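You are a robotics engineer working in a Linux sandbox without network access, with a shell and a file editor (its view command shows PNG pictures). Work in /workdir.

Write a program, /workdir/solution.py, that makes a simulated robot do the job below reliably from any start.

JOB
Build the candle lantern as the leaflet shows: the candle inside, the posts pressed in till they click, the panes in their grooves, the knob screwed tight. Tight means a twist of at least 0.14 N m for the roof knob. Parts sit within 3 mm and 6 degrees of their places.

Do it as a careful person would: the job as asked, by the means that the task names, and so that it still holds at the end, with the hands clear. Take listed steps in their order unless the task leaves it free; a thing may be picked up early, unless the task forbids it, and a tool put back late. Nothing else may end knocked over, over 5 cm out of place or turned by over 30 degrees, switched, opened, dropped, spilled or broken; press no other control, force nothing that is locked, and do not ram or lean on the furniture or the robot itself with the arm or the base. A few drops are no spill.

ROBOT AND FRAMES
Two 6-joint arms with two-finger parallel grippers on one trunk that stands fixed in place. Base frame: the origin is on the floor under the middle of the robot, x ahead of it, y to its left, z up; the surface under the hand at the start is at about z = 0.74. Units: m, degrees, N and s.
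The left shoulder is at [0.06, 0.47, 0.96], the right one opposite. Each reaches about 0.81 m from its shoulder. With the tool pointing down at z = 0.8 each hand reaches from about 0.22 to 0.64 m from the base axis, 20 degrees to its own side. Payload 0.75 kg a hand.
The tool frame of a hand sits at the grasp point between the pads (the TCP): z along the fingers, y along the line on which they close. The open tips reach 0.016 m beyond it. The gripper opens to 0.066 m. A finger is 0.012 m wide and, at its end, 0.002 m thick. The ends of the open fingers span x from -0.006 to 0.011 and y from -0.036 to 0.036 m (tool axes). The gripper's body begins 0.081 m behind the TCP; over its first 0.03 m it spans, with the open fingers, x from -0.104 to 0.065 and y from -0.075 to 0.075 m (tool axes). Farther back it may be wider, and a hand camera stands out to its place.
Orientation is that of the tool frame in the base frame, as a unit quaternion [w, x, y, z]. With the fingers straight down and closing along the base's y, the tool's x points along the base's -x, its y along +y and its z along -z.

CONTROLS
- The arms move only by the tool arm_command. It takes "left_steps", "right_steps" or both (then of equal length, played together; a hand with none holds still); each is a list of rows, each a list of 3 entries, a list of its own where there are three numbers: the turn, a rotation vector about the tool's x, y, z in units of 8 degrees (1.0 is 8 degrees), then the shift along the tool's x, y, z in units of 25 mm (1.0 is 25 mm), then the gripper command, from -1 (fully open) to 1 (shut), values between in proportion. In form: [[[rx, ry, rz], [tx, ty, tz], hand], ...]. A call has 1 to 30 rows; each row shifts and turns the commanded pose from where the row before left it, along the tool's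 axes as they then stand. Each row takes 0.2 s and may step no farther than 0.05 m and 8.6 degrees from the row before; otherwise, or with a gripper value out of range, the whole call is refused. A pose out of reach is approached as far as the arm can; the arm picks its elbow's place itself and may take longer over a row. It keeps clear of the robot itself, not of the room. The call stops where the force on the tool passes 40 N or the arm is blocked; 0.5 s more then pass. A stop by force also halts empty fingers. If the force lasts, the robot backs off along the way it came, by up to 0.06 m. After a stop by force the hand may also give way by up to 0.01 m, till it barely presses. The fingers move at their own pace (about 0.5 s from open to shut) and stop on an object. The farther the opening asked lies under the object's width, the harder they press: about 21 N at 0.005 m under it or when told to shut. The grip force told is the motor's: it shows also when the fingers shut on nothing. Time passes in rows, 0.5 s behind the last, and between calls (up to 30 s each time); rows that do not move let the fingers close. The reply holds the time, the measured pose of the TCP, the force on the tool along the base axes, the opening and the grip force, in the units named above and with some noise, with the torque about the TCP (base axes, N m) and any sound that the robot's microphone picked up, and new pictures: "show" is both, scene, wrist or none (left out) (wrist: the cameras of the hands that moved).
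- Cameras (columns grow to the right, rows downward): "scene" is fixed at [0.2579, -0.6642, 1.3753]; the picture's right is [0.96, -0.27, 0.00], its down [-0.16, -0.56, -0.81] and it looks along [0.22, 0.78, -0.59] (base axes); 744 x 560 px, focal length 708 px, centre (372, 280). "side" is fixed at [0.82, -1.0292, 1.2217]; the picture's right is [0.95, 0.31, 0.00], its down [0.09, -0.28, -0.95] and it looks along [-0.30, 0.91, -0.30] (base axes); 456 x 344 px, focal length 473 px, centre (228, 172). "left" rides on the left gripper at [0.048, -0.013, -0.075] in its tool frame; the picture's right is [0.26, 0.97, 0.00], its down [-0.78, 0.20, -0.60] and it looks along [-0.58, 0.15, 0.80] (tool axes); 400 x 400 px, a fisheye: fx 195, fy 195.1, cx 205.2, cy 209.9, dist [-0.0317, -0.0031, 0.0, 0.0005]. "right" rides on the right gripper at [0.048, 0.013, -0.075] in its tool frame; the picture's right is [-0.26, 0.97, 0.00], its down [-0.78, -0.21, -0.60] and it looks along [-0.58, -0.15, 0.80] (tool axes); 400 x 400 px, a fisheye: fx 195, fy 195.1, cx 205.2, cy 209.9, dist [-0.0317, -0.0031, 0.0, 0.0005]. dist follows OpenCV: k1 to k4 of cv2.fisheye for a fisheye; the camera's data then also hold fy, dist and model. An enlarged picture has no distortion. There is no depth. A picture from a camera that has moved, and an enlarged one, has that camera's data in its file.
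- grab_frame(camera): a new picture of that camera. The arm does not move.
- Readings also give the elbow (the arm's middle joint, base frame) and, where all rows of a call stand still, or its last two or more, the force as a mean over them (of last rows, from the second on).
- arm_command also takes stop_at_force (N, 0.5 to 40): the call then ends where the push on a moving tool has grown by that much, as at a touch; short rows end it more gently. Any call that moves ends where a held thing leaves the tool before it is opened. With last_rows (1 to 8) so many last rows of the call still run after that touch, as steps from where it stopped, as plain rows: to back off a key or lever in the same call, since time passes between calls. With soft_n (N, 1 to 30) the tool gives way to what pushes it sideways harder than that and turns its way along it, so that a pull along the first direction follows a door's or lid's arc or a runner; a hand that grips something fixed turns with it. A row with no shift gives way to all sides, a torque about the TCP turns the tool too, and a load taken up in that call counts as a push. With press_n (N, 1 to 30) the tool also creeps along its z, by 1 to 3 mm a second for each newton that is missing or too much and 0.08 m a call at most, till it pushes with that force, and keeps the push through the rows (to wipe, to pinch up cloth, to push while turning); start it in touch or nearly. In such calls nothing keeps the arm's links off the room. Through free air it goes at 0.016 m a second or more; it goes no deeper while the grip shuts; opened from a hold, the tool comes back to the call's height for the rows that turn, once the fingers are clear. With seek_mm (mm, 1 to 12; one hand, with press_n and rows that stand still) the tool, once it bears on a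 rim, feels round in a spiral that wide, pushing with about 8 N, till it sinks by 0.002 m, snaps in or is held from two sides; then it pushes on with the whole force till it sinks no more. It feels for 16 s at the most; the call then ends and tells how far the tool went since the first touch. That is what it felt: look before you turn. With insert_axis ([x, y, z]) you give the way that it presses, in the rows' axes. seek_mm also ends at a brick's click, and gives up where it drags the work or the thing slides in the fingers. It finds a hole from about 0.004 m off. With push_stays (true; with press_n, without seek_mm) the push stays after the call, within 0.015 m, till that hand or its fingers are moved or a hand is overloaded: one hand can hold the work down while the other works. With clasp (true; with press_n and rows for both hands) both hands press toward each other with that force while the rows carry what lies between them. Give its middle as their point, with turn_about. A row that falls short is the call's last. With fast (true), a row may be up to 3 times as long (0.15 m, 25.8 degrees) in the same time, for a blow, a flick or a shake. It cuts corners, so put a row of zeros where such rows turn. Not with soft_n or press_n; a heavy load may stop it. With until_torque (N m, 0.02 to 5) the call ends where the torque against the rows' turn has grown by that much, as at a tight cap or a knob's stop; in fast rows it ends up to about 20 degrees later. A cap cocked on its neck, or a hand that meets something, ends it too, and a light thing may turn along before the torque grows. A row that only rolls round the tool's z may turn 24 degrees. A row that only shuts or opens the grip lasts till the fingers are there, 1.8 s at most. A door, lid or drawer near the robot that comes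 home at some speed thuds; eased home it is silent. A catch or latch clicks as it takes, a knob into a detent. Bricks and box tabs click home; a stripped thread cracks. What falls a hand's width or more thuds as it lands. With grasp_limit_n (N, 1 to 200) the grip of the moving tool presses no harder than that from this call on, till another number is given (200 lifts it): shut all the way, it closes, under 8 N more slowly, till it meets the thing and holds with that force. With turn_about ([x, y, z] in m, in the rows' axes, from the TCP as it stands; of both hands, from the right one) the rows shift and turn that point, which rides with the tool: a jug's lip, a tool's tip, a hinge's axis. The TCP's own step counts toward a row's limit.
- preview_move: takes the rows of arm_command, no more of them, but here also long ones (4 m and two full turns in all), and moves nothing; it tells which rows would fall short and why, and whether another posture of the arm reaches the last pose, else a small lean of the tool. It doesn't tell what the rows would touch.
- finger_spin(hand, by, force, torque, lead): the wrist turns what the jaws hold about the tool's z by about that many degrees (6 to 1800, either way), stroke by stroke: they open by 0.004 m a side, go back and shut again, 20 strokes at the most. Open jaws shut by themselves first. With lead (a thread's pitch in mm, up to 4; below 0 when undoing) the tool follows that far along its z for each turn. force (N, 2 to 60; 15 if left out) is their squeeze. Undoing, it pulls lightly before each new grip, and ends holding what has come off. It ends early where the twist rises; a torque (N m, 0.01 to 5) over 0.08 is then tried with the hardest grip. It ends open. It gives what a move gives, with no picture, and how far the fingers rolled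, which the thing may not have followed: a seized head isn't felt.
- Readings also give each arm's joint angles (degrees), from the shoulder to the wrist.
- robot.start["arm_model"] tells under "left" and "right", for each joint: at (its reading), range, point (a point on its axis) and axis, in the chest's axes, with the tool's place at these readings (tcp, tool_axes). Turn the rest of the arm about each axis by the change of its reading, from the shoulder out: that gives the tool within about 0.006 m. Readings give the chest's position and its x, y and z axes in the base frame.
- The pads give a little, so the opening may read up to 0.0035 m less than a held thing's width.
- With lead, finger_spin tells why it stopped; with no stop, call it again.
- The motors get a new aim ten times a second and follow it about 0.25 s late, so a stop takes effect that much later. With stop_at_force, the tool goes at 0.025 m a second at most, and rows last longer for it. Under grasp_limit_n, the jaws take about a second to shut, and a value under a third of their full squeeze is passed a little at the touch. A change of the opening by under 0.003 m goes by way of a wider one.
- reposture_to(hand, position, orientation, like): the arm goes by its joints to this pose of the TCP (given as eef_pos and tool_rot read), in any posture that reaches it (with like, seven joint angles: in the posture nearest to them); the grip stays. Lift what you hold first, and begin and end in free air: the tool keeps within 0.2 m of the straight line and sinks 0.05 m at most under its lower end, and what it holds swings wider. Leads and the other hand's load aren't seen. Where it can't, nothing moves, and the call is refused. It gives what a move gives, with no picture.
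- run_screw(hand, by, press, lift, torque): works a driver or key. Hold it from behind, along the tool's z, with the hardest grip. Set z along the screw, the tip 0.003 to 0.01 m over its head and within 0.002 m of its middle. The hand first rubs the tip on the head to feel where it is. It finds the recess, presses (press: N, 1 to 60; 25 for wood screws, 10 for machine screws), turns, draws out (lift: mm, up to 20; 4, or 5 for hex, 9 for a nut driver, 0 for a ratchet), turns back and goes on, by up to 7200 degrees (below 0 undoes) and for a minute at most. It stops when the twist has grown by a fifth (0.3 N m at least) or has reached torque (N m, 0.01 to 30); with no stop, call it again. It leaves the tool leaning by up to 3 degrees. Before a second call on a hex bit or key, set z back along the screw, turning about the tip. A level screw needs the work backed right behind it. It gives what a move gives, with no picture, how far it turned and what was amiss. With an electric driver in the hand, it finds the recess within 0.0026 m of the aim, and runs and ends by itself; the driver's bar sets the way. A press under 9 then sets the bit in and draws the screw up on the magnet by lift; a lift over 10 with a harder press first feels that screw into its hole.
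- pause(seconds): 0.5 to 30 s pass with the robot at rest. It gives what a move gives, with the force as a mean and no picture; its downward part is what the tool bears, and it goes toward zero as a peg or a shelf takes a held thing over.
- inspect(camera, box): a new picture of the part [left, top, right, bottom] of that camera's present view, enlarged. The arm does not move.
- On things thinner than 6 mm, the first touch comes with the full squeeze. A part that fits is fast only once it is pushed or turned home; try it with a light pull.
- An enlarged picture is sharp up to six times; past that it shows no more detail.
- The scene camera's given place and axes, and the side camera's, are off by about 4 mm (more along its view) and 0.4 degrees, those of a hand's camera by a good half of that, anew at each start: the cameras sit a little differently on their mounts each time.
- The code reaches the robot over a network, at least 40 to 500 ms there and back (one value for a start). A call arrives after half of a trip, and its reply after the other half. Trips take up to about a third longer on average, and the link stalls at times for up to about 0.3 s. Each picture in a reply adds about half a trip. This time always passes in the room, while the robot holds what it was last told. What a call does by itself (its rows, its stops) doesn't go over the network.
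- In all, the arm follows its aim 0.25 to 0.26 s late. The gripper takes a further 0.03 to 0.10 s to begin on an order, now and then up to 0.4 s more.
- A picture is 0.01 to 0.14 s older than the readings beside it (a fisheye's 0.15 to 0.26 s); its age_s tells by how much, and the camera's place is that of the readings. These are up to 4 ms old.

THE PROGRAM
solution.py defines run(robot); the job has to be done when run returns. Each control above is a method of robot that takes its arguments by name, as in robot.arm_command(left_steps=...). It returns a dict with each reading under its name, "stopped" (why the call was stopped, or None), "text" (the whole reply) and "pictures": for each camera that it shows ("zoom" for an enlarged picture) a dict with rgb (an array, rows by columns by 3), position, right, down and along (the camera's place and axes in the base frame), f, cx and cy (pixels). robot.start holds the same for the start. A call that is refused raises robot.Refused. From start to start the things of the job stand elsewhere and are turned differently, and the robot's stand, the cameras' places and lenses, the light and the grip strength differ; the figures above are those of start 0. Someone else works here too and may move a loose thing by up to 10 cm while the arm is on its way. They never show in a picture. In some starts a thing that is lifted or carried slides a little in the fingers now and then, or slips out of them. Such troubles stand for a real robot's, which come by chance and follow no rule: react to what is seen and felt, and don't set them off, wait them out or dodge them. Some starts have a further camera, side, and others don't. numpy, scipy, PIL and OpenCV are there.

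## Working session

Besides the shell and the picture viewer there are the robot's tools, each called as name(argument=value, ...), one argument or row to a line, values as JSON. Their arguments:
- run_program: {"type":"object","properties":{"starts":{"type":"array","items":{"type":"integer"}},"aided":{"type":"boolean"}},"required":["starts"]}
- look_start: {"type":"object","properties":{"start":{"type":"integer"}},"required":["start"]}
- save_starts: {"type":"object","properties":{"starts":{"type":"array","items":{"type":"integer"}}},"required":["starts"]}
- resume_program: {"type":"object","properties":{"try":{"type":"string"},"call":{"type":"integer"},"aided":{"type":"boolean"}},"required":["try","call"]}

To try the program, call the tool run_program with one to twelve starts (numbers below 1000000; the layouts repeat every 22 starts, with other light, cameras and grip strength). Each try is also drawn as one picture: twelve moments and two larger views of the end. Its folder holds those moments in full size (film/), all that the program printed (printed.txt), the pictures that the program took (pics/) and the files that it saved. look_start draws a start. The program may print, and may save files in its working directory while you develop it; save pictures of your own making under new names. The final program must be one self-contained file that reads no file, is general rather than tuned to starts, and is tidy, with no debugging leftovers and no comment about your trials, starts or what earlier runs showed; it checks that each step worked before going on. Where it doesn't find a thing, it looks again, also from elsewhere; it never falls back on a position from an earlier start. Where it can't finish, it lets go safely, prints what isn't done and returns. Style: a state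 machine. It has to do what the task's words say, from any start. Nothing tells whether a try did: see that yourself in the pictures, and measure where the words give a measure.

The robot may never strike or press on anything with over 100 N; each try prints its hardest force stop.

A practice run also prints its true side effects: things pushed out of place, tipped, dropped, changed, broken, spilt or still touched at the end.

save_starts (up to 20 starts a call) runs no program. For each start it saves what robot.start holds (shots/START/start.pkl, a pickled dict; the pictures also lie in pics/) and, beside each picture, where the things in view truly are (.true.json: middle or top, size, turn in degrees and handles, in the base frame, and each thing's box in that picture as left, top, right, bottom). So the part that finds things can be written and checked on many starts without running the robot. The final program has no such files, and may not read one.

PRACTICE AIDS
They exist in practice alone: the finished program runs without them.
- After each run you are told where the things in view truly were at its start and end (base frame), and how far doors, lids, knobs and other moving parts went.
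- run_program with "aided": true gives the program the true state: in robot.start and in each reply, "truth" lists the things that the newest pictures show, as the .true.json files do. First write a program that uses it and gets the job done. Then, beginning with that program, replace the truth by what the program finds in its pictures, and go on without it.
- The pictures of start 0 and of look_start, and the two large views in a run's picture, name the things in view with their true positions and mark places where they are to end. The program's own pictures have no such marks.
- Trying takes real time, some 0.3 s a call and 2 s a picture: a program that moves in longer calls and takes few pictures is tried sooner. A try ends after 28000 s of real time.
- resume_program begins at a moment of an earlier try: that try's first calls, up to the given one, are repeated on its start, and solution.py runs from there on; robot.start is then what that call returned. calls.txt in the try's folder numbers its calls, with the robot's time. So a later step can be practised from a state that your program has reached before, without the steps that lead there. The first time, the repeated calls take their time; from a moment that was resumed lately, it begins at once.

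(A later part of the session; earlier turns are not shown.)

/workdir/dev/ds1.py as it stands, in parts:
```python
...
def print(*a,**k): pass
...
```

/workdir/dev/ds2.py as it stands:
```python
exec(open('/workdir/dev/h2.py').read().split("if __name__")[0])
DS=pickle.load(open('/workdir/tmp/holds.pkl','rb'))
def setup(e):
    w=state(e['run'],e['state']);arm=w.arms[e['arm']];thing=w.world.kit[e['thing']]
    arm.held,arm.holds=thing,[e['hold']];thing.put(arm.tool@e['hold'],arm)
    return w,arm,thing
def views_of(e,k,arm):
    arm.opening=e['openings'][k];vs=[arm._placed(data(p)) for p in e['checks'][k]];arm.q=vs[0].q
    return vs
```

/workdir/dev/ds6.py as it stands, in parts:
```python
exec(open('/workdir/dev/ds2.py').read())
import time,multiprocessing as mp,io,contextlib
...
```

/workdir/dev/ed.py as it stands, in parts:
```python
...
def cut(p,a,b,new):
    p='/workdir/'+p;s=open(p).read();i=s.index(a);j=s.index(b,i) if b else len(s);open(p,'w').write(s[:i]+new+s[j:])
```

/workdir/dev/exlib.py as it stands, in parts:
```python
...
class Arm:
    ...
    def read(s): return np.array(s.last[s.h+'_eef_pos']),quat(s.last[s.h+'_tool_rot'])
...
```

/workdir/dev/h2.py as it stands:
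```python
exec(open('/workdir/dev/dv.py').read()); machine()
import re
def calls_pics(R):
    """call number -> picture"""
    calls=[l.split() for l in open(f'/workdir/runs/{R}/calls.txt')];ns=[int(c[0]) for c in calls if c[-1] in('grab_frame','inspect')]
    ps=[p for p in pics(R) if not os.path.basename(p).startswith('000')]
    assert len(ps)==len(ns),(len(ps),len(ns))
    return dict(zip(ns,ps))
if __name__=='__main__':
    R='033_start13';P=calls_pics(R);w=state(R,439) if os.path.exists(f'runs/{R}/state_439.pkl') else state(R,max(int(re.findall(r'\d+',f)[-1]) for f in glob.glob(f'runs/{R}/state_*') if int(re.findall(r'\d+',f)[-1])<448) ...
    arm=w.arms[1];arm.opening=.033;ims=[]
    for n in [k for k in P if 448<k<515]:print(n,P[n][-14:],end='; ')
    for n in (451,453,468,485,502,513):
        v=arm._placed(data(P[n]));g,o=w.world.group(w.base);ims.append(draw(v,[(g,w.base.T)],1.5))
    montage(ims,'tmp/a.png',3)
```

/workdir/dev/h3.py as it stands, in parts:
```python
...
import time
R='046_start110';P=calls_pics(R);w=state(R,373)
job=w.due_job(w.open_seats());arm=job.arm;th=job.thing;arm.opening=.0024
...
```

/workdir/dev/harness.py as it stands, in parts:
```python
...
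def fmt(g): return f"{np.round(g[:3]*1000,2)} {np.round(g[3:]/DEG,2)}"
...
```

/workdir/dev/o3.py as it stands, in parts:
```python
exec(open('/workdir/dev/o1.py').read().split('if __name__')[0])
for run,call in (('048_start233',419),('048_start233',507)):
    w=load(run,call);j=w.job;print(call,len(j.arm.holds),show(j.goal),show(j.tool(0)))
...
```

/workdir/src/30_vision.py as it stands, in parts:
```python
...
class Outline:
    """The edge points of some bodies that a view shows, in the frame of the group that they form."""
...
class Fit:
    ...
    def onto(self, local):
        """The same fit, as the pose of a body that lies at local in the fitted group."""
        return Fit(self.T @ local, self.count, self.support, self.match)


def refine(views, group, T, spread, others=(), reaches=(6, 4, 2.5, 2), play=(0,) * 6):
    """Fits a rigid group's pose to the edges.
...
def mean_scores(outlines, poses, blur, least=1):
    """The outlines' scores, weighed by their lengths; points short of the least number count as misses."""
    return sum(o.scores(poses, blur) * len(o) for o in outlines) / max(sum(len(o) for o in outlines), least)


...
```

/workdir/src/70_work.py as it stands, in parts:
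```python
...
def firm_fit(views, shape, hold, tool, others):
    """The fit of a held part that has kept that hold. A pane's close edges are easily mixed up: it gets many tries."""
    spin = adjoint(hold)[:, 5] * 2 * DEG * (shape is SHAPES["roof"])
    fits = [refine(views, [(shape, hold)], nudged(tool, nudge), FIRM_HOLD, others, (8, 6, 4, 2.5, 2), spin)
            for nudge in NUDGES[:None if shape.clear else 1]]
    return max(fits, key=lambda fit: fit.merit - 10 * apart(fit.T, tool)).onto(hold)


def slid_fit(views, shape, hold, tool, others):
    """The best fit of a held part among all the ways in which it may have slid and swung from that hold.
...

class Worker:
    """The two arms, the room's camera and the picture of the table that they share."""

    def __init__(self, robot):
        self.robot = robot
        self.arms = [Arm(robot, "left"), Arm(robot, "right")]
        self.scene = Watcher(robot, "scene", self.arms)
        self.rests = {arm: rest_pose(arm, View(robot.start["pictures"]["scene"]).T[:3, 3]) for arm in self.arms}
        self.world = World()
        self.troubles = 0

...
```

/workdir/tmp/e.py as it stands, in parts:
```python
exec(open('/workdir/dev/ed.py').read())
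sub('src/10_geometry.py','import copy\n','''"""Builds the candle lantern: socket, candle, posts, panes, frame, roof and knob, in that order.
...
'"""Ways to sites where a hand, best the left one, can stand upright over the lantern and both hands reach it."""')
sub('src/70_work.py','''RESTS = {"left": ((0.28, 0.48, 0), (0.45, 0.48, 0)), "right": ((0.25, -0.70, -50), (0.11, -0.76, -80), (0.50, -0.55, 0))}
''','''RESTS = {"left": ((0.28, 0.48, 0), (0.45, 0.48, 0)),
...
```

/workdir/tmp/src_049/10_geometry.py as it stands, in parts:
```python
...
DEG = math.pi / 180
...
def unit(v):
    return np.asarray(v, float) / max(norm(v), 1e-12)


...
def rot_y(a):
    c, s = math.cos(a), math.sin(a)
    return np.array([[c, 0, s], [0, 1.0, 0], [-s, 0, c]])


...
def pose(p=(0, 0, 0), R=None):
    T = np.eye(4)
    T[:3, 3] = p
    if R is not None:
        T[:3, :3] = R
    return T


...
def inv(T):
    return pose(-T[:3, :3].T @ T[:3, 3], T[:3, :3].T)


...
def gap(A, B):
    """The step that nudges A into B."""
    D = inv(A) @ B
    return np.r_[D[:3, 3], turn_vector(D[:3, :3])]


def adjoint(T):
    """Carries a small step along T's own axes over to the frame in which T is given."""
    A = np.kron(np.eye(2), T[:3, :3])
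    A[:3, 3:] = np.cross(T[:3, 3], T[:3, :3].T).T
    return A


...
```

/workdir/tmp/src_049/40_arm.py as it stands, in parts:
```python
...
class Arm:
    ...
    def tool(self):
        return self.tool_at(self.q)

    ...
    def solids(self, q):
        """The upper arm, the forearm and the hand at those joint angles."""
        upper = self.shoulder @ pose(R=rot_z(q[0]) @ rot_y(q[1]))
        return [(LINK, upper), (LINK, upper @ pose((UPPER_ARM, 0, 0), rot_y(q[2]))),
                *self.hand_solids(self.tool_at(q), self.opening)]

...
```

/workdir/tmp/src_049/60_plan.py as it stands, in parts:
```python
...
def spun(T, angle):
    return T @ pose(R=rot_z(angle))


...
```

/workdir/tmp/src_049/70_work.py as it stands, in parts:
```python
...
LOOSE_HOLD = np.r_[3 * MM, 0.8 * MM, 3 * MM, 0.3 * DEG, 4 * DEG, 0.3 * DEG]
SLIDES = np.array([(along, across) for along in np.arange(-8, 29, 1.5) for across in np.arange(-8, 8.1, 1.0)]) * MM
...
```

```bash
cd /workdir && cat > dev/ds7.py <<'EOF'
exec(open('/workdir/dev/ds2.py').read())
import time
def slid_all(views, shape, hold, tool, others,blur=2):
    group=[(shape, hold)]
    down = unit(-tool[2, :3] * (1, 0, 1))
    shifts = SLIDES @ np.array([down, np.cross((0, 1, 0), down)])
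    starts = []
    for band in np.arange(-28, 29, 4):
        swings = np.array([pose(R=rot_y((band + tip) * DEG)) for tip in (-4 / 3, 0, 4 / 3)])
        poses = tool @ swings.repeat(len(shifts), 0)
        poses[:, :3, 3] += np.tile(shifts, (3, 1)) @ tool[:3, :3].T
        outlines = [Outline(view, group, tool @ pose(down * 0.008, rot_y(band * DEG)), others) for view in views]
        scores = mean_scores(outlines, poses, blur)
        starts.append((scores.max(), poses[scores.argmax()]))
    return starts
for run,call,k in (('048_start233',446,1),('048_start220',443,2),('046_start110',373,1),('046_start110',373,2)):
    e=next(e for e in DS if e['run']==run and e['call']==call)
    w,arm,thing=setup(e);vs=views_of(e,k,arm);others=w.world.solids([thing]);print(run,call,k,len(vs))
    for s,T in slid_all(vs,thing.shape,e['hold'],arm.tool,others):
        f=refine(vs,[(thing.shape,e['hold'])],T,LOOSE_HOLD,others)
        g=firm_fit(vs,thing.shape,inv(arm.tool)@f.T@e['hold'],arm.tool,others)
        print('  %.2f'%s,fmt(gap(arm.tool,T)),'-> %.2f/%.2f'%(f.support,f.match),f.count,fmt(gap(arm.tool,f.T)),'-> %.2f/%.2f'%(g.support,g.match))
EOF
python3 dev/ds7.py
```

```text
048_start233 446 1 2
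  0.30 [-4.24  0.   -8.43] [  0.   -26.67  -0.  ] -> 0.62/0.37 98 [-4.58  0.38 -7.35] [ -0.06 -27.17   0.27] -> 0.62/0.38
  0.37 [ 1.74  0.   -7.87] [ -0. -24.  -0.] -> 0.60/0.42 122 [ 2.31 -0.14 -6.13] [ -0.33 -21.89   0.45] -> 0.68/0.44
  0.48 [ 3.45  0.   -4.7 ] [  0.   -18.67  -0.  ] -> 0.73/0.50 119 [ 3.32  0.25 -2.81] [ -0.21 -18.75   0.27] -> 0.75/0.47
  0.49 [ 4.31  0.   -3.11] [ -0. -16.  -0.] -> 0.80/0.54 119 [ 4.25  0.41 -1.07] [ -0.19 -16.16   0.09] -> 0.82/0.52
  0.48 [ 6.72 -0.   -7.41] [  0.   -10.67   0.  ] -> 0.82/0.57 147 [ 6.85 -0.18 -8.7 ] [-0.2  -9.91 -0.23] -> 0.85/0.59
  0.37 [ 7.71  0.   -7.32] [ 0.   -6.67 -0.  ] -> 0.72/0.52 153 [ 7.33 -0.11 -9.15] [-0.11 -8.69 -0.29] -> 0.82/0.56
  0.28 [ 8.57 -0.   -5.73] [ 0. -4. -0.] -> 0.60/0.42 172 [ 8.16 -0.07 -7.33] [-0.19 -5.01 -0.48] -> 0.64/0.43
  0.27 [-5.23  0.   -8.52] [ 0.   -1.33 -0.  ] -> 0.40/0.28 261 [-5.01  0.22 -9.42] [ 0.14 -1.93 -0.7 ] -> 0.43/0.28
  0.26 [-0.39  0.   -6.56] [-0.    5.33 -0.  ] -> 0.42/0.27 259 [ 0.26  0.31 -6.05] [ 0.04  5.93 -0.92] -> 0.47/0.28
  0.28 [ 2.59  0.   -6.29] [-0.    9.33  0.  ] -> 0.39/0.28 248 [ 4.03 -0.   -4.92] [-0.15 10.72 -0.61] -> 0.41/0.30
  0.30 [ 2.45 -0.   -4.79] [-0.   13.33  0.  ] -> 0.37/0.27 236 [ 2.17  0.08 -5.86] [ 0.08 14.27 -0.5 ] -> 0.38/0.28
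  0.29 [ 2.45 -0.   -4.79] [-0.   14.67  0.  ] -> 0.35/0.26 236 [ 3.46 -0.14 -5.4 ] [-0.03 16.03 -0.4 ] -> 0.37/0.28
  0.30 [ 5.72 -0.   -7.5 ] [-0.   21.33  0.  ] -> 0.35/0.25 224 [ 5.72 -0.51 -8.39] [ 0.06 21.82  0.1 ] -> 0.41/0.27
  0.31 [ 5.44 -0.   -4.52] [-0. 24.  0.] -> 0.38/0.27 228 [ 5.67 -0.49 -6.41] [-0.12 22.84  0.1 ] -> 0.39/0.27
  0.31 [-7.78  0.   -2.73] [-0.   29.33  0.  ] -> 0.34/0.28 216 [-3.83 -0.16 -1.66] [ 0.02 28.88 -0.16] -> 0.38/0.28
048_start220 443 2 2
  0.36 [ 2.49  0.   28.33] [  0.   -29.33   0.  ] -> 0.51/0.30 223 [ 1.88 -0.27 26.55] [  0.27 -33.9    0.69] -> 0.73/0.34
  0.37 [ 4.42  0.   27.81] [  0.   -25.33  -0.  ] -> 0.56/0.33 201 [ 3.94 -0.52 27.52] [  0.25 -27.53   0.38] -> 0.62/0.33
  0.38 [ 2.04 -0.   11.36] [  0.   -21.33  -0.  ] -> 0.66/0.42 151 [ 2.53 -0.52 12.92] [  0.34 -19.44  -0.04] -> 0.69/0.42
  0.35 [ 4.18  0.   15.44] [  0.   -14.67  -0.  ] -> 0.64/0.37 193 [ 3.91 -0.38 15.62] [  0.4  -14.52  -0.44] -> 0.66/0.37
  0.39 [ 4.96  0.   18.34] [  0. -12.   0.] -> 0.65/0.43 230 [ 5.38 -0.15 18.4 ] [  0.56 -11.32  -0.65] -> 0.69/0.42
  0.29 [ 5.36 -0.   19.79] [ 0.   -9.33  0.  ] -> 0.65/0.42 239 [ 5.47 -0.06 19.17] [  0.74 -11.04  -0.75] -> 0.69/0.42
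  0.31 [ 9.43 -0.   23.35] [ 0.   -2.67 -0.  ] -> 0.50/0.30 328 [ 9.45 -1.17 20.25] [ 0.36 -2.   -0.01] -> 0.58/0.32
  0.31 [15.04  0.   24.94] [0. 0. 0.] -> 0.51/0.31 310 [14.05 -1.67 18.69] [ 0.27 -0.49  0.45] -> 0.58/0.32
  0.30 [14.65  0.   23.49] [-0.    5.33  0.  ] -> 0.54/0.29 314 [14.09 -1.75 19.61] [0.44 5.5  0.85] -> 0.59/0.31
  0.27 [15.04  0.   24.94] [-0.    6.67  0.  ] -> 0.51/0.28 322 [14.44 -1.8  20.4 ] [0.5  5.99 0.89] -> 0.58/0.30
  0.26 [ 0.56  0.   28.86] [-0.   10.67  0.  ] -> 0.51/0.27 344 [ 2.3  -1.33 27.58] [ 0.43 12.56  0.63] -> 0.59/0.28
  0.25 [-0.41  0.   29.12] [-0. 16. -0.] -> 0.57/0.28 336 [ 1.56 -1.61 25.75] [ 0.44 16.11  0.61] -> 0.59/0.29
  0.25 [-1.58  0.   24.77] [-0.   21.33  0.  ] -> 0.51/0.29 306 [-2.24 -1.19 24.15] [ 1.  20.6  1.3] -> 0.59/0.30
  0.25 [ 1.13  0.   27.15] [-0.   25.33 -0.  ] -> 0.47/0.23 294 [ 1.15  0.87 29.06] [-0.03 26.04 -0.77] -> 0.52/0.27
  0.25 [-0.41  0.   29.12] [-0.   29.33  0.  ] -> 0.47/0.21 289 [ 0.19  0.93 31.64] [-0.05 28.02 -0.46] -> 0.54/0.27
046_start110 373 1 2
  0.33 [ 5.33  0.   -8.82] [ -0.   -26.67   0.  ] -> 0.46/0.30 170 [ 5.47 -0.1  -9.65] [  0.28 -26.94   0.5 ] -> 0.49/0.32
  0.37 [ 6.85  0.   -4.59] [ -0.   -22.67   0.  ] -> 0.46/0.33 170 [ 6.87  0.06 -3.02] [ -0.01 -22.44   0.45] -> 0.50/0.34
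  0.40 [-0.75  0.   -5.04] [ -0.   -18.67  -0.  ] -> 0.52/0.35 179 [-1.17  0.09 -7.64] [  0.35 -20.11   0.33] -> 0.66/0.36
  0.38 [ 0.19  0.   -5.38] [ -0. -16.   0.] -> 0.53/0.35 215 [ 0.57  0.05 -4.59] [  0.17 -14.69   0.3 ] -> 0.58/0.37
  0.40 [ 2.65  0.   -1.49] [  0.   -10.67   0.  ] -> 0.57/0.38 270 [ 2.56  0.16 -1.7 ] [  0.01 -10.     0.08] -> 0.58/0.41
  0.47 [2.22 0.   0.26] [-0.   -6.67  0.  ] -> 0.72/0.50 292 [ 2.06 -0.13 -1.19] [-0.21 -6.71  0.03] -> 0.78/0.50
  0.43 [2.22 0.   0.26] [ 0.   -5.33  0.  ] -> 0.73/0.50 293 [ 2.05  0.01 -0.57] [-0.14 -6.65  0.05] -> 0.79/0.50
  0.38 [-0.24  0.   -3.63] [ 0.   -1.33 -0.  ] -> 0.46/0.35 312 [ 0.28 -0.27 -5.41] [ 0.01 -1.1  -0.21] -> 0.49/0.36
  0.36 [ 0.49 -0.    7.26] [0.   2.67 0.  ] -> 0.47/0.36 343 [ 0.2  -0.15  6.64] [-0.28  2.7   0.14] -> 0.50/0.36
  0.36 [-5.82 -0.    1.56] [0.   6.67 0.  ] -> 0.49/0.35 300 [-5.08 -0.19 -4.41] [ 0.05  5.25 -0.65] -> 0.51/0.36
  0.35 [-4.29  0.    5.79] [ 0.   10.67  0.  ] -> 0.44/0.31 311 [-3.7  -0.36  2.57] [0.31 9.56 0.14] -> 0.47/0.32
  0.34 [-3.63  0.   13.53] [ 0.   14.67  0.  ] -> 0.45/0.32 309 [-3.38 -0.35 11.03] [ 0.13 13.82  0.61] -> 0.45/0.32
  0.34 [-1.17  0.   17.42] [ 0.   18.67  0.  ] -> 0.47/0.32 306 [-2.07 -0.58 11.6 ] [-0.12 15.41  0.39] -> 0.47/0.32
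  0.32 [-3.63  0.   13.53] [ 0.   25.33  0.  ] -> 0.41/0.29 267 [-4.05 -1.49  6.67] [-0.21 24.4   0.25] -> 0.44/0.30
  0.33 [-3.63  0.   13.53] [ 0.   26.67  0.  ] -> 0.38/0.28 271 [-2.01 -1.01  8.11] [-0.21 22.81  0.2 ] -> 0.43/0.32
046_start110 373 2 2
  0.33 [13.29  0.   19.27] [ -0.   -26.67   0.  ] -> 0.45/0.29 256 [15.45  0.4  24.86] [ -0.33 -26.37   0.32] -> 0.44/0.30
  0.37 [ 9.08  0.   11.07] [ -0.   -22.67   0.  ] -> 0.39/0.30 193 [ 8.59  0.07 10.01] [  0.42 -24.76   0.46] -> 0.44/0.30
  0.38 [10.43  0.   12.27] [ -0.   -18.67   0.  ] -> 0.42/0.35 192 [10.33  0.4  12.65] [  0.37 -19.57   0.13] -> 0.52/0.36
  0.35 [11.78  0.   13.47] [ -0.   -14.67   0.  ] -> 0.55/0.40 223 [11.84 -1.07 10.23] [ -0.14 -12.81   0.65] -> 0.57/0.40
  0.36 [ 7.31  0.   16.18] [ -0.   -10.67   0.  ] -> 0.44/0.34 251 [ 6.99 -1.01 13.14] [-0.31 -9.78  0.34] -> 0.74/0.42
  0.39 [ 7.86  0.   22.24] [-0.   -9.33  0.  ] -> 0.58/0.40 249 [ 7.98 -0.72 23.99] [-0.52 -8.68  0.7 ] -> 0.61/0.39
  0.37 [ 6.89  0.   22.49] [-0.   -5.33  0.  ] -> 0.63/0.40 291 [ 6.39 -0.47 17.84] [ 0.   -8.11  0.58] -> 0.69/0.41
  0.38 [ 1.25  0.   28.61] [0. 0. 0.] -> 0.38/0.28 312 [ 1.37 -0.08 25.59] [-0.15 -0.4   0.14] -> 0.41/0.33
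  0.38 [-1.44  0.   26.21] [0.   2.67 0.  ] -> 0.41/0.30 328 [-1.81 -0.32 20.21] [0.08 1.07 0.08] -> 0.44/0.30
  0.38 [ 1.46  0.   25.45] [0.   6.67 0.  ] -> 0.44/0.34 349 [ 1.04 -0.85 22.2 ] [0.09 5.34 0.66] -> 0.45/0.33
  0.37 [ 2.22  0.   28.36] [ 0.   10.67  0.  ] -> 0.43/0.33 348 [ 1.88 -0.97 23.27] [0.06 6.7  0.74] -> 0.45/0.33
  0.37 [-0.09  0.   27.41] [ 0. 16.  0.] -> 0.43/0.32 330 [-0.7  -1.22 20.29] [ 0.28 13.35  0.76] -> 0.44/0.33
  0.36 [ 1.25  0.   28.61] [ 0.   18.67  0.  ] -> 0.33/0.30 320 [ 2.39 -1.44 21.6 ] [-0.27 17.17  0.28] -> 0.47/0.32
  0.35 [-0.68  0.   29.11] [ 0. 24.  0.] -> 0.31/0.29 308 [-0.8  -1.18 22.85] [ 0.03 20.97  0.44] -> 0.43/0.32
  0.34 [-0.68  0.   29.11] [ 0.   26.67  0.  ] -> 0.30/0.28 308 [ 0.25 -1.16 23.75] [ 0.05 20.73  0.79] -> 0.43/0.32
```

```bash
cd /workdir && cat > dev/ds8.py <<'EOF'
exec(open('/workdir/dev/ds2.py').read())
import time
def slid2(views, shape, hold, tool, others,top=16,parts=4,blur=2,pol=2):
    group=[(shape, hold)]
    down = unit(-tool[2, :3] * (1, 0, 1))
    shifts = SLIDES @ np.array([down, np.cross((0, 1, 0), down)])
    starts = []
    for band in np.arange(-28, 29, 4):
        swings = np.array([pose(R=rot_y((band + tip) * DEG)) for tip in (-4 / 3, 0, 4 / 3)])
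        for part in np.array_split(shifts,parts):
            poses = tool @ swings.repeat(len(part), 0)
            poses[:, :3, 3] += np.tile(part, (3, 1)) @ tool[:3, :3].T
            outlines = [Outline(view, group, tool @ pose(part.mean(0), rot_y(band * DEG)), others) for view in views]
            scores = mean_scores(outlines, poses, blur)
            starts.append((scores.max(), poses[scores.argmax()]))
    starts.sort(key=lambda start: -start[0])
    fits = [refine(views, group, T, LOOSE_HOLD, others) for _, T in starts[:top]]
    key=lambda fit: fit.merit - 4 * max(0.0, fit.T[2, 3] - tool[2, 3])
    fits.sort(key=key,reverse=True)
    return [f.onto(hold) for f in fits[:3]]
for run,call,k in (('048_start233',446,1),('048_start233',446,2),('048_start233',446,3),('048_start233',446,4),('048_start220',443,2),('046_start110',373,1),('046_start110',373,2),('046_start115',330,4),('046_start117',308,4),('046_start117',425,2)):
    e=next(e for e in DS if e['run']==run and e['call']==call)
    w,arm,thing=setup(e);vs=views_of(e,k,arm);others=w.world.solids([thing]);print(run,call,k,len(vs))
    t=time.time();f=slid_fit(vs,thing.shape,e['hold'],arm.tool,others);print('  now %.2f/%.2f'%(f.support,f.match),f.count,fmt(gap(arm.tool,f.T@inv(e['hold']))),round(time.time()-t,2))
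    for kw in ({},dict(top=24,parts=5,blur=3)):
        t=time.time();F=slid2(vs,thing.shape,e['hold'],arm.tool,others,**kw);t=time.time()-t
        for f in F[:2]:
            g=firm_fit(vs,thing.shape,inv(arm.tool)@f.T,arm.tool,others)
            print('      %.2f/%.2f'%(f.support,f.match),f.count,fmt(gap(arm.tool,f.T@inv(e['hold']))),'-> %.2f/%.2f'%(g.support,g.match),round(t,2))
EOF
python3 dev/ds8.py
```

```text
048_start233 446 1 2
  now 0.82/0.57 147 [ 6.85 -0.18 -8.7 ] [-0.2  -9.91 -0.23] 0.48
      0.97/0.61 129 [ 4.73  0.61 13.15] [ -0.83 -15.03  -0.01] -> 0.97/0.63 0.63
      0.89/0.59 127 [ 4.03  0.48 11.93] [ -0.85 -16.84   0.14] -> 0.94/0.61 0.63
      0.92/0.60 129 [ 4.42  0.54 12.52] [ -0.85 -15.81   0.05] -> 0.95/0.62 0.8
      0.92/0.61 155 [ 6.87  0.85 15.92] [-0.81 -9.91 -0.39] -> 0.96/0.62 0.8
048_start233 446 2 2
  now 0.79/0.55 126 [ 2.06  0.46 -0.53] [ -0.19 -14.5   -0.05] 0.44
      0.86/0.58 145 [ 7.43  0.66 14.01] [ -0.82 -13.79  -0.06] -> 0.95/0.62 0.72
      0.83/0.59 111 [ 1.41  0.43 -1.2 ] [ -0.18 -16.02   0.06] -> 0.84/0.58 0.72
      0.92/0.58 129 [ 1.05  0.75 13.86] [ -0.77 -14.52  -0.03] -> 0.97/0.59 0.97
      0.78/0.57 146 [ 7.31  0.82 14.84] [ -0.74 -14.35  -0.  ] -> 0.95/0.60 0.97
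048_start233 446 3 2
  now 0.72/0.50 142 [ 7.64  0.49 -0.36] [ -0.16 -16.06   0.12] 0.48
      0.94/0.58 100 [-3.5   0.67 11.55] [ -0.76 -18.06   0.11] -> 0.94/0.59 0.71
      0.87/0.53 115 [-2.82  0.68 12.19] [ -0.78 -16.6    0.04] -> 0.91/0.58 0.71
      0.86/0.57 138 [ 6.37  0.56 12.83] [ -0.85 -15.42   0.07] -> 0.94/0.60 0.91
      0.79/0.54 86 [-2.33  0.07 -6.37] [ -0.27 -21.85   0.21] -> 0.81/0.54 0.91
048_start233 446 4 2
  now 0.75/0.49 148 [ 8.46  0.05 -2.78] [ -0.34 -16.93   0.31] 0.5
      0.86/0.58 145 [ 7.08  0.44 12.28] [ -0.93 -14.91   0.04] -> 0.93/0.60 0.72
      0.86/0.58 145 [ 7.1   0.49 12.61] [ -0.9  -14.85   0.03] -> 0.93/0.60 0.72
      0.89/0.58 129 [ 4.83  0.75 14.25] [ -0.82 -13.51  -0.09] -> 0.93/0.63 0.85
      0.82/0.54 153 [ 6.89  0.51 12.22] [ -0.86 -16.92   0.19] -> 0.92/0.63 0.85
048_start220 443 2 2
  now 0.65/0.43 230 [ 5.38 -0.15 18.4 ] [  0.56 -11.32  -0.65] 0.52
      0.65/0.43 230 [ 5.38 -0.15 18.4 ] [  0.56 -11.32  -0.65] -> 0.69/0.42 0.77
      0.66/0.42 151 [ 2.53 -0.52 12.92] [  0.34 -19.44  -0.04] -> 0.69/0.42 0.77
      0.66/0.43 230 [ 5.45 -0.03 18.96] [  0.63 -11.51  -0.73] -> 0.70/0.42 0.97
      0.64/0.42 237 [ 5.45 -0.1  19.08] [  0.7  -11.11  -0.65] -> 0.69/0.41 0.97
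046_start110 373 1 2
  now 0.72/0.50 292 [ 2.06 -0.13 -1.19] [-0.21 -6.71  0.03] 0.54
      0.75/0.48 313 [ 4.33  0.61 12.29] [-0.33 -7.05  0.45] -> 0.75/0.48 0.7
      0.74/0.48 313 [ 4.32  0.59 12.2 ] [-0.33 -7.05  0.45] -> 0.74/0.48 0.7
      0.79/0.50 301 [ 1.45  0.77 -0.31] [ 0.36 -6.2  -0.12] -> 0.80/0.50 0.91
      0.75/0.49 309 [3.42 0.65 8.03] [-0.12 -6.82  0.23] -> 0.77/0.50 0.91
046_start110 373 2 2
  now 0.63/0.40 291 [ 6.39 -0.47 17.84] [ 0.   -8.11  0.58] 0.52
      0.77/0.41 302 [ 4.2  -0.18  8.17] [ 0.59 -7.49  0.21] -> 0.80/0.43 0.79
      0.76/0.41 300 [ 4.22 -0.09  8.73] [ 0.63 -7.45  0.21] -> 0.80/0.43 0.79
      0.78/0.43 309 [ 3.4  -0.06  4.42] [ 0.79 -7.29  0.01] -> 0.88/0.46 1.09
      0.77/0.41 302 [ 4.2  -0.16  8.28] [ 0.6  -7.48  0.22] -> 0.80/0.43 1.09
046_start115 330 4 2
  now 0.77/0.59 122 [-2.3  -0.68  5.4 ] [ 0.08 -7.68  0.43] 0.49
      0.91/0.53 221 [ 0.59 -0.57  9.6 ] [-0.04  2.98 -0.2 ] -> 0.94/0.52 0.74
      0.80/0.57 135 [-0.79 -0.82  5.97] [-0.03 -4.37  0.4 ] -> 0.81/0.57 0.74
      0.80/0.57 135 [-0.79 -0.82  5.97] [-0.03 -4.37  0.4 ] -> 0.81/0.57 0.96
      0.79/0.57 137 [-0.58 -0.82  6.19] [-0.03 -3.9   0.38] -> 0.80/0.57 0.96
046_start117 308 4 2
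  now 0.77/0.46 265 [ 1.14  0.19 -7.22] [-0.01 -4.42  0.06] 0.57
      0.91/0.52 271 [3.81 0.49 3.66] [-0.36 -4.79  0.22] -> 0.93/0.52 0.83
      0.77/0.46 265 [ 1.14  0.19 -7.22] [-0.01 -4.42  0.06] -> 0.79/0.46 0.83
      0.93/0.53 271 [3.79 0.41 3.32] [-0.38 -4.83  0.23] -> 0.92/0.53 0.98
      0.91/0.52 271 [3.8  0.44 3.4 ] [-0.38 -4.82  0.22] -> 0.93/0.52 0.98
046_start117 425 2 2
  now 0.92/0.59 304 [-6.42  0.42  9.13] [ 0.1   0.55 -0.01] 0.48
      0.96/0.61 332 [-3.85  0.52 16.72] [-0.26 -0.31  0.1 ] -> 0.97/0.61 0.69
      0.96/0.61 331 [-3.91  0.65 17.48] [-0.21 -0.17  0.09] -> 0.97/0.61 0.69
      0.98/0.61 328 [-4.01  0.39 16.3 ] [-0.29 -0.65  0.29] -> 0.97/0.60 0.92
      0.96/0.61 332 [-3.86  0.55 16.86] [-0.25 -0.28  0.1 ] -> 0.97/0.61 0.92
```

```bash
cd /workdir && python3 - <<'EOF'
exec(open('/workdir/dev/ed.py').read())
cut('src/70_work.py','''    shifts = SLIDES @ np''','''

class Worker''','''    starts = []
    for band in np.arange(-28, 29, 4):
        swings = np.array([pose(R=rot_y((band + tip) * DEG)) for tip in (-4 / 3, 0, 4 / 3)])
        for shifts in np.array_split(SLIDES @ np.array([down, np.cross((0, 1, 0), down)]), 4):
            poses = tool @ swings.repeat(len(shifts), 0)
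            poses[:, :3, 3] += np.tile(shifts, (3, 1)) @ tool[:3, :3].T
            outlines = [Outline(view, group, tool @ pose(shifts.mean(0), rot_y(band * DEG)), others) for view in views]
            for spin in (spun(hold, angle) @ inv(hold) for angle in spins):
                scores = mean_scores(outlines, poses @ spin, 2)
                starts.append((scores.max(), poses[scores.argmax()] @ spin))
    starts.sort(key=lambda start: -start[0])
    play = adjoint(hold)[:, 5] * spins.max() / 4
    fits = [refine(views, group, T, LOOSE_HOLD, others, play=play) for _, T in starts[:16]]
    best = max(fits, key=lambda fit: fit.merit - 4 * max(0.0, fit.T[2, 3] - tool[2, 3])).onto(hold)
    return max(best, firm_fit(views, shape, inv(tool) @ best.T, tool, others), key=lambda fit: fit.merit)
''')
EOF
time python3 dev/ds6.py pane;  time python3 dev/ds6.py post,knob,socket,candle,frame,roof
```

```text
pane 046_start110 373 0.88/0.51 0.75/0.48*(4,12,-7°) 0.75/0.42
pane 046_start113 361 0.88/0.66 0.94/0.64*(0,17,-0°) 0.94/0.63 0.96/0.69 0.97/0.67 0.95/0.68
pane 046_start115 330 0.87/0.63 0.95/0.58*(1,12,0°) 0.95/0.60 0.87/0.50*(0,9,3°) 0.94/0.52 0.91/0.53
pane 046_start117 308 0.97/0.62 0.94/0.56 0.91/0.53*(4,3,-5°) 0.88/0.51 0.92/0.53
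pane 046_start117 425 0.89/0.53 0.98/0.61*(-4,17,-1°) 0.97/0.61 0.98/0.62
pane 046_start119 359 1.00/0.64 0.89/0.54 0.93/0.59 0.90/0.58*(2,5,-3°) 0.91/0.56 0.83/0.57 0.87/0.58 0.94/0.65*(2,6,-9°) 0.91/0.61
pane 048_start220 348 0.88/0.55 0.88/0.60*(-1,11,-4°) 0.96/0.58 0.95/0.59 0.96/0.61 0.90/0.53 0.91/0.58 0.93/0.50*(-0,11,14°) 0.94/0.60
pane 048_start220 443 1.00/0.59 0.94/0.52*(3,4,-6°) 0.75/0.40*(12,32,-15°) 1.00/0.58*(4,4,-17°) 1.00/0.61 1.00/0.66
pane 048_start233 255 1.00/0.67 0.95/0.61 0.99/0.63 0.98/0.61 0.99/0.64 0.93/0.55*(-2,-1,15°) 0.99/0.62*(-10,2,52°) 0.98/0.67 0.96/0.68
pane 048_start233 446 0.99/0.64*(10,9,-16°) 0.97/0.65*(11,12,-14°) 0.95/0.61 0.98/0.62 0.99/0.65 0.97/0.62 0.85/0.63 0.98/0.64 0.98/0.63
pane 048_start234 306 0.93/0.68 0.85/0.49 0.86/0.50 0.97/0.61*(3,3,0°)
pane 048_start234 408 0.93/0.56 0.89/0.55 0.96/0.56*(5,4,-5°) 0.98/0.59
pane 048_start236 461 1.00/0.62 0.85/0.53 0.98/0.59*(2,2,-4°) 0.97/0.61
pane 048_start239 405 1.00/0.51 0.91/0.56 0.91/0.56 0.96/0.57*(-3,-2,13°) 0.98/0.63 0.98/0.62
pane 048_start241 368 0.87/0.59 0.79/0.53 0.85/0.54 0.87/0.54
pane 049_start241 391 0.87/0.56 0.80/0.54 0.86/0.55 0.86/0.56
pane 049_start245 322 0.97/0.48 0.97/0.50 0.89/0.55 0.84/0.58 0.85/0.57 0.96/0.65*(2,5,-3°) 0.95/0.66 0.98/0.71 0.89/0.70
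pane 049_start245 650 0.92/0.52*(-5,7,-23°) 0.92/0.54*(-7,1,-1°) 0.96/0.64 0.95/0.60
pane 049_start248 330 0.92/0.57*(-1,2,-9°) 0.86/0.53*(2,6,-0°) 0.84/0.56 0.90/0.57
pane 049_start249 356 0.97/0.60 0.95/0.62*(-0,-1,-3°) 0.97/0.62 0.97/0.61 0.96/0.64
post 043_start109 336 0.96/0.67 0.92/0.79 0.83/0.74 0.93/0.74*(0,-0,4°) 0.93/0.74 0.94/0.74
      old: 0.96/0.67 0.92/0.79 0.83/0.74 0.80/0.70 0.81/0.70 0.84/0.69
candle 043_start86 62 0.92/0.66*(-1,-4,-0°) 0.82/0.60
post 043_start86 184 0.99/0.73 0.92/0.67 0.93/0.66 0.80/0.65 0.81/0.64 0.91/0.67*(-1,-1,3°) 0.93/0.67 0.86/0.67 0.88/0.69
knob 043_start90 417 0.94/0.61*(-2,-2,-1°) 0.87/0.54
      old: 0.81/0.58 0.79/0.53
socket 046_start110 100 0.74/0.70*(-1,-2,2°) 0.91/0.73*(-1,-0,-1°) 0.84/0.70
      old: 0.57/0.71 0.87/0.72 0.88/0.70
post 046_start111 163 0.95/0.63 0.91/0.66 0.91/0.66*(-1,-1,-0°)
post 046_start115 165 0.97/0.68 0.86/0.68 0.88/0.66 0.80/0.63 0.81/0.64
      old: 0.97/0.68 0.86/0.68 0.88/0.66 0.89/0.66*(-1,-1,3°) 0.88/0.67
roof 046_start115 438 0.92/0.67 0.94/0.68*(3,4,0°) 0.95/0.68 0.95/0.69 0.93/0.71
candle 046_start116 133 0.94/0.71 0.92/0.65 0.93/0.64*(-1,-3,-1°)
      old: 0.94/0.71 0.92/0.65 0.71/0.56
post 046_start116 154 0.97/0.64 0.83/0.73 0.80/0.70 0.91/0.73*(-0,4,3°) 0.92/0.74
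      old: 0.97/0.64 0.83/0.73 0.89/0.73*(-0,5,1°) 0.84/0.70 0.86/0.71
post 046_start117 234 0.98/0.69 0.96/0.68 0.95/0.69*(-0,-1,-0°)
candle 046_start118 80 0.99/0.82 0.83/0.75 0.90/0.68*(-4,-1,4°)
post 046_start119 206 0.94/0.65 0.96/0.75*(-1,-2,-0°) 0.92/0.72 0.93/0.72 0.93/0.72
      old: 0.94/0.65 0.82/0.71 0.87/0.68 0.95/0.72*(-2,-1,1°) 0.93/0.71
roof 046_start119 521 0.91/0.76 0.93/0.73*(4,9,0°) 0.92/0.73
socket 046_start120 149 0.73/0.68 0.76/0.68 0.88/0.71
      old: 0.73/0.68 0.87/0.69*(0,-2,-2°) 0.90/0.73
candle 046_start120 172 0.93/0.69 0.91/0.72 0.91/0.71*(0,-1,0°)
post 046_start122 141 0.98/0.68 0.95/0.70*(-2,-1,-0°) 0.92/0.68
frame 046_start122 346 0.95/0.66 0.96/0.71*(2,6,1°) 0.96/0.70
post 048_start222 186 0.97/0.65 0.96/0.67 0.97/0.68*(-1,-2,0°)
knob 048_start222 441 0.78/0.54 0.90/0.55 0.99/0.58
      old: 0.91/0.55*(1,3,-3°) 0.89/0.56 0.98/0.57
post 048_start235 206 0.94/0.60 0.89/0.70 0.83/0.62 0.82/0.64 0.84/0.64 0.88/0.69*(-1,-2,5°) 0.91/0.67 0.92/0.70*(-1,-2,8°) 0.86/0.70
      old: 0.94/0.60 0.89/0.70 0.83/0.62 0.82/0.64 0.84/0.64 0.85/0.69*(-3,-4,7°) 0.88/0.66 0.89/0.69 0.83/0.69
post 048_start236 253 0.97/0.77 0.92/0.66 0.98/0.66*(-1,-1,0°) 0.88/0.64 0.90/0.65
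      old: 0.97/0.77 0.92/0.66 0.81/0.59 0.91/0.66 0.93/0.66
post 048_start236 293 0.96/0.70 0.76/0.68 0.89/0.71*(-1,-0,0°) 0.95/0.71 0.97/0.72
      old: 0.96/0.70 0.76/0.68 0.79/0.63 0.96/0.71 0.95/0.73
socket 048_start237 86 0.71/0.69 0.88/0.65*(0,-2,-1°) 0.88/0.69
      old: 0.82/0.71*(0,-2,-0°) 0.88/0.65 0.86/0.69
post 048_start240 271 0.90/0.59 0.97/0.66 0.97/0.68*(2,-0,0°)
candle 048_start241 99 0.78/0.62*(-1,-4,-1°) 0.78/0.60
socket 048_start241 166 0.56/0.66 0.71/0.57*(-0,-1,-1°) 0.78/0.61
      old: 0.56/0.66 0.62/0.57*(-1,1,-3°) 0.78/0.61*(0,-2,-2°)
candle 048_start241 193 0.83/0.57 0.84/0.59 0.81/0.64*(1,-2,2°)
knob 049_start245 789 0.91/0.57 0.93/0.57*(-1,4,1°) 0.93/0.52
      old: 0.91/0.57 0.84/0.51 0.86/0.48
socket 049_start252 127 0.81/0.65 0.87/0.68 0.91/0.67 0.91/0.67*(1,-1,-6°) 0.89/0.67
candle 049_start254 103 0.94/0.71*(-2,-4,-1°) 0.92/0.69 0.94/0.68
real	2m55.723s
user	5m45.425s
sys	0m1.426s

real	2m10.620s
user	4m8.699s
sys	0m5.815s
```

```bash
cd /workdir && grep -h -v "^ \|^--\|^==" runs/04[3689]_*/log.txt | grep ":" | sed 's/[0-9]\+/N/g' | sort | uniq -c | sort -rn | head -40; grep -l "left the fingers" runs/0*/log.txt | xargs grep -H "left the fingers" | cut -c1-120; sed -n '/def firm_fit/,/^class Worker/p' src/70_work.py
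```

```text
     23 retry: pane N
     22 retry: post N
      9 decide: no way found to go on with the pane
      8 fetch: the frame is not where it was
      8 drag: the base did not follow
      7 decide: no way found to go on with the post
      6 retry: frame N
      5 fetch: the fingers missed the pane
      4 drag: the right arm stopped in row N (right hand): the arm was blocked; the commanded pose is now the measured one
      4 align: the pane does not come to rest over its place
      3 carry: the right arm stopped in row N (right hand): the held thing left the tool; the commanded pose is now the measured one
      3 carry: the right arm stopped in row N (right hand): the force on the tool passed its limit at N N (the readings are from after the stop); the commanded pose is now the measured one
      2 retry: socket N
      2 insert: the left arm stopped in row N (left hand): the force on the tool passed its limit at N N (the readings are from after the stop); the commanded pose is now the measured one
      2 fetch: the socket is not where it was
      2 fetch: the roof is not where it was
      2 drag: the base is not where it was
      2 align: the base is not where it was
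      1 retry: roof N
      1 retry: knob N
      1 retry: candle N
      1 release: the pane does not sit right
      1 release: the frame is not where it was
      1 release: the candle does not sit right
      1 recover: not found: pane
      1 not done: roof, knob
      1 not done: post, pane, pane, pane, pane, frame, roof, knob
      1 not done: pane, pane, frame, roof, knob
      1 not done: frame, roof, knob
      1 give_up: the right arm stopped in row N (right hand): the force on the tool passed its limit at N N (the readings are from after the stop); the commanded pose is now the measured one
      1 fetch: the hand does not get to the frame
      1 fetch: the candle is not where it was
      1 examine: the right arm stopped in row N (right hand): the force on the tool passed its limit at N N (the readings are from after the stop); the commanded pose is now the measured one
      1 examine: no way found to set the knob upright
      1 drag: the right arm stopped in row N (right hand): the force on the tool passed its limit at N N (the readings are from after the stop); the commanded pose is now the measured one
      1 carry: the left arm stopped in row N (left hand): the held thing left the tool; the commanded pose is now the measured one
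      1 audit: the roof is out of its seat
      1 align: the right arm stopped in row N (right hand): the force on the tool passed its limit at N N (the readings are from after the stop); the commanded pose is now the measured one
      1 align: the knob does not come to rest over its place
runs/033_start4/log.txt:fetch: the roof has left the fingers
runs/036_start74/log.txt:fetch: the frame has left the fingers
runs/037_start76/log.txt:align: the knob has left the fingers
def firm_fit(views, shape, hold, tool, others):
    """The fit of a held part that has kept that hold. A pane's close edges are easily mixed up: it gets many tries."""
    spin = adjoint(hold)[:, 5] * 2 * DEG * (shape is SHAPES["roof"])
    fits = [refine(views, [(shape, hold)], nudged(tool, nudge), FIRM_HOLD, others, (8, 6, 4, 2.5, 2), spin)
            for nudge in NUDGES[:None if shape.clear else 1]]
    return max(fits, key=lambda fit: fit.merit - 10 * apart(fit.T, tool)).onto(hold)


def slid_fit(views, shape, hold, tool, others):
    """The best fit of a held part among all the ways in which it may have slid and swung from that hold.

    A slide upward is the less likely. The roof is held by its round chimney, so it may also have spun.
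    """
    group, spins = [(shape, hold)], np.arange(-12, 13, 4) * DEG if shape is SHAPES["roof"] else np.zeros(1)
    down = unit(-tool[2, :3] * (1, 0, 1))
    starts = []
    for band in np.arange(-28, 29, 4):
        swings = np.array([pose(R=rot_y((band + tip) * DEG)) for tip in (-4 / 3, 0, 4 / 3)])
        for shifts in np.array_split(SLIDES @ np.array([down, np.cross((0, 1, 0), down)]), 4):
            poses = tool @ swings.repeat(len(shifts), 0)
            poses[:, :3, 3] += np.tile(shifts, (3, 1)) @ tool[:3, :3].T
            outlines = [Outline(view, group, tool @ pose(shifts.mean(0), rot_y(band * DEG)), others) for view in views]
            for spin in (spun(hold, angle) @ inv(hold) for angle in spins):
                scores = mean_scores(outlines, poses @ spin, 2)
                starts.append((scores.max(), poses[scores.argmax()] @ spin))
    starts.sort(key=lambda start: -start[0])
    play = adjoint(hold)[:, 5] * spins.max() / 4
    fits = [refine(views, group, T, LOOSE_HOLD, others, play=play) for _, T in starts[:16]]
    best = max(fits, key=lambda fit: fit.merit - 4 * max(0.0, fit.T[2, 3] - tool[2, 3])).onto(hold)
    return max(best, firm_fit(views, shape, inv(tool) @ best.T, tool, others), key=lambda fit: fit.merit)


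class Worker:
```

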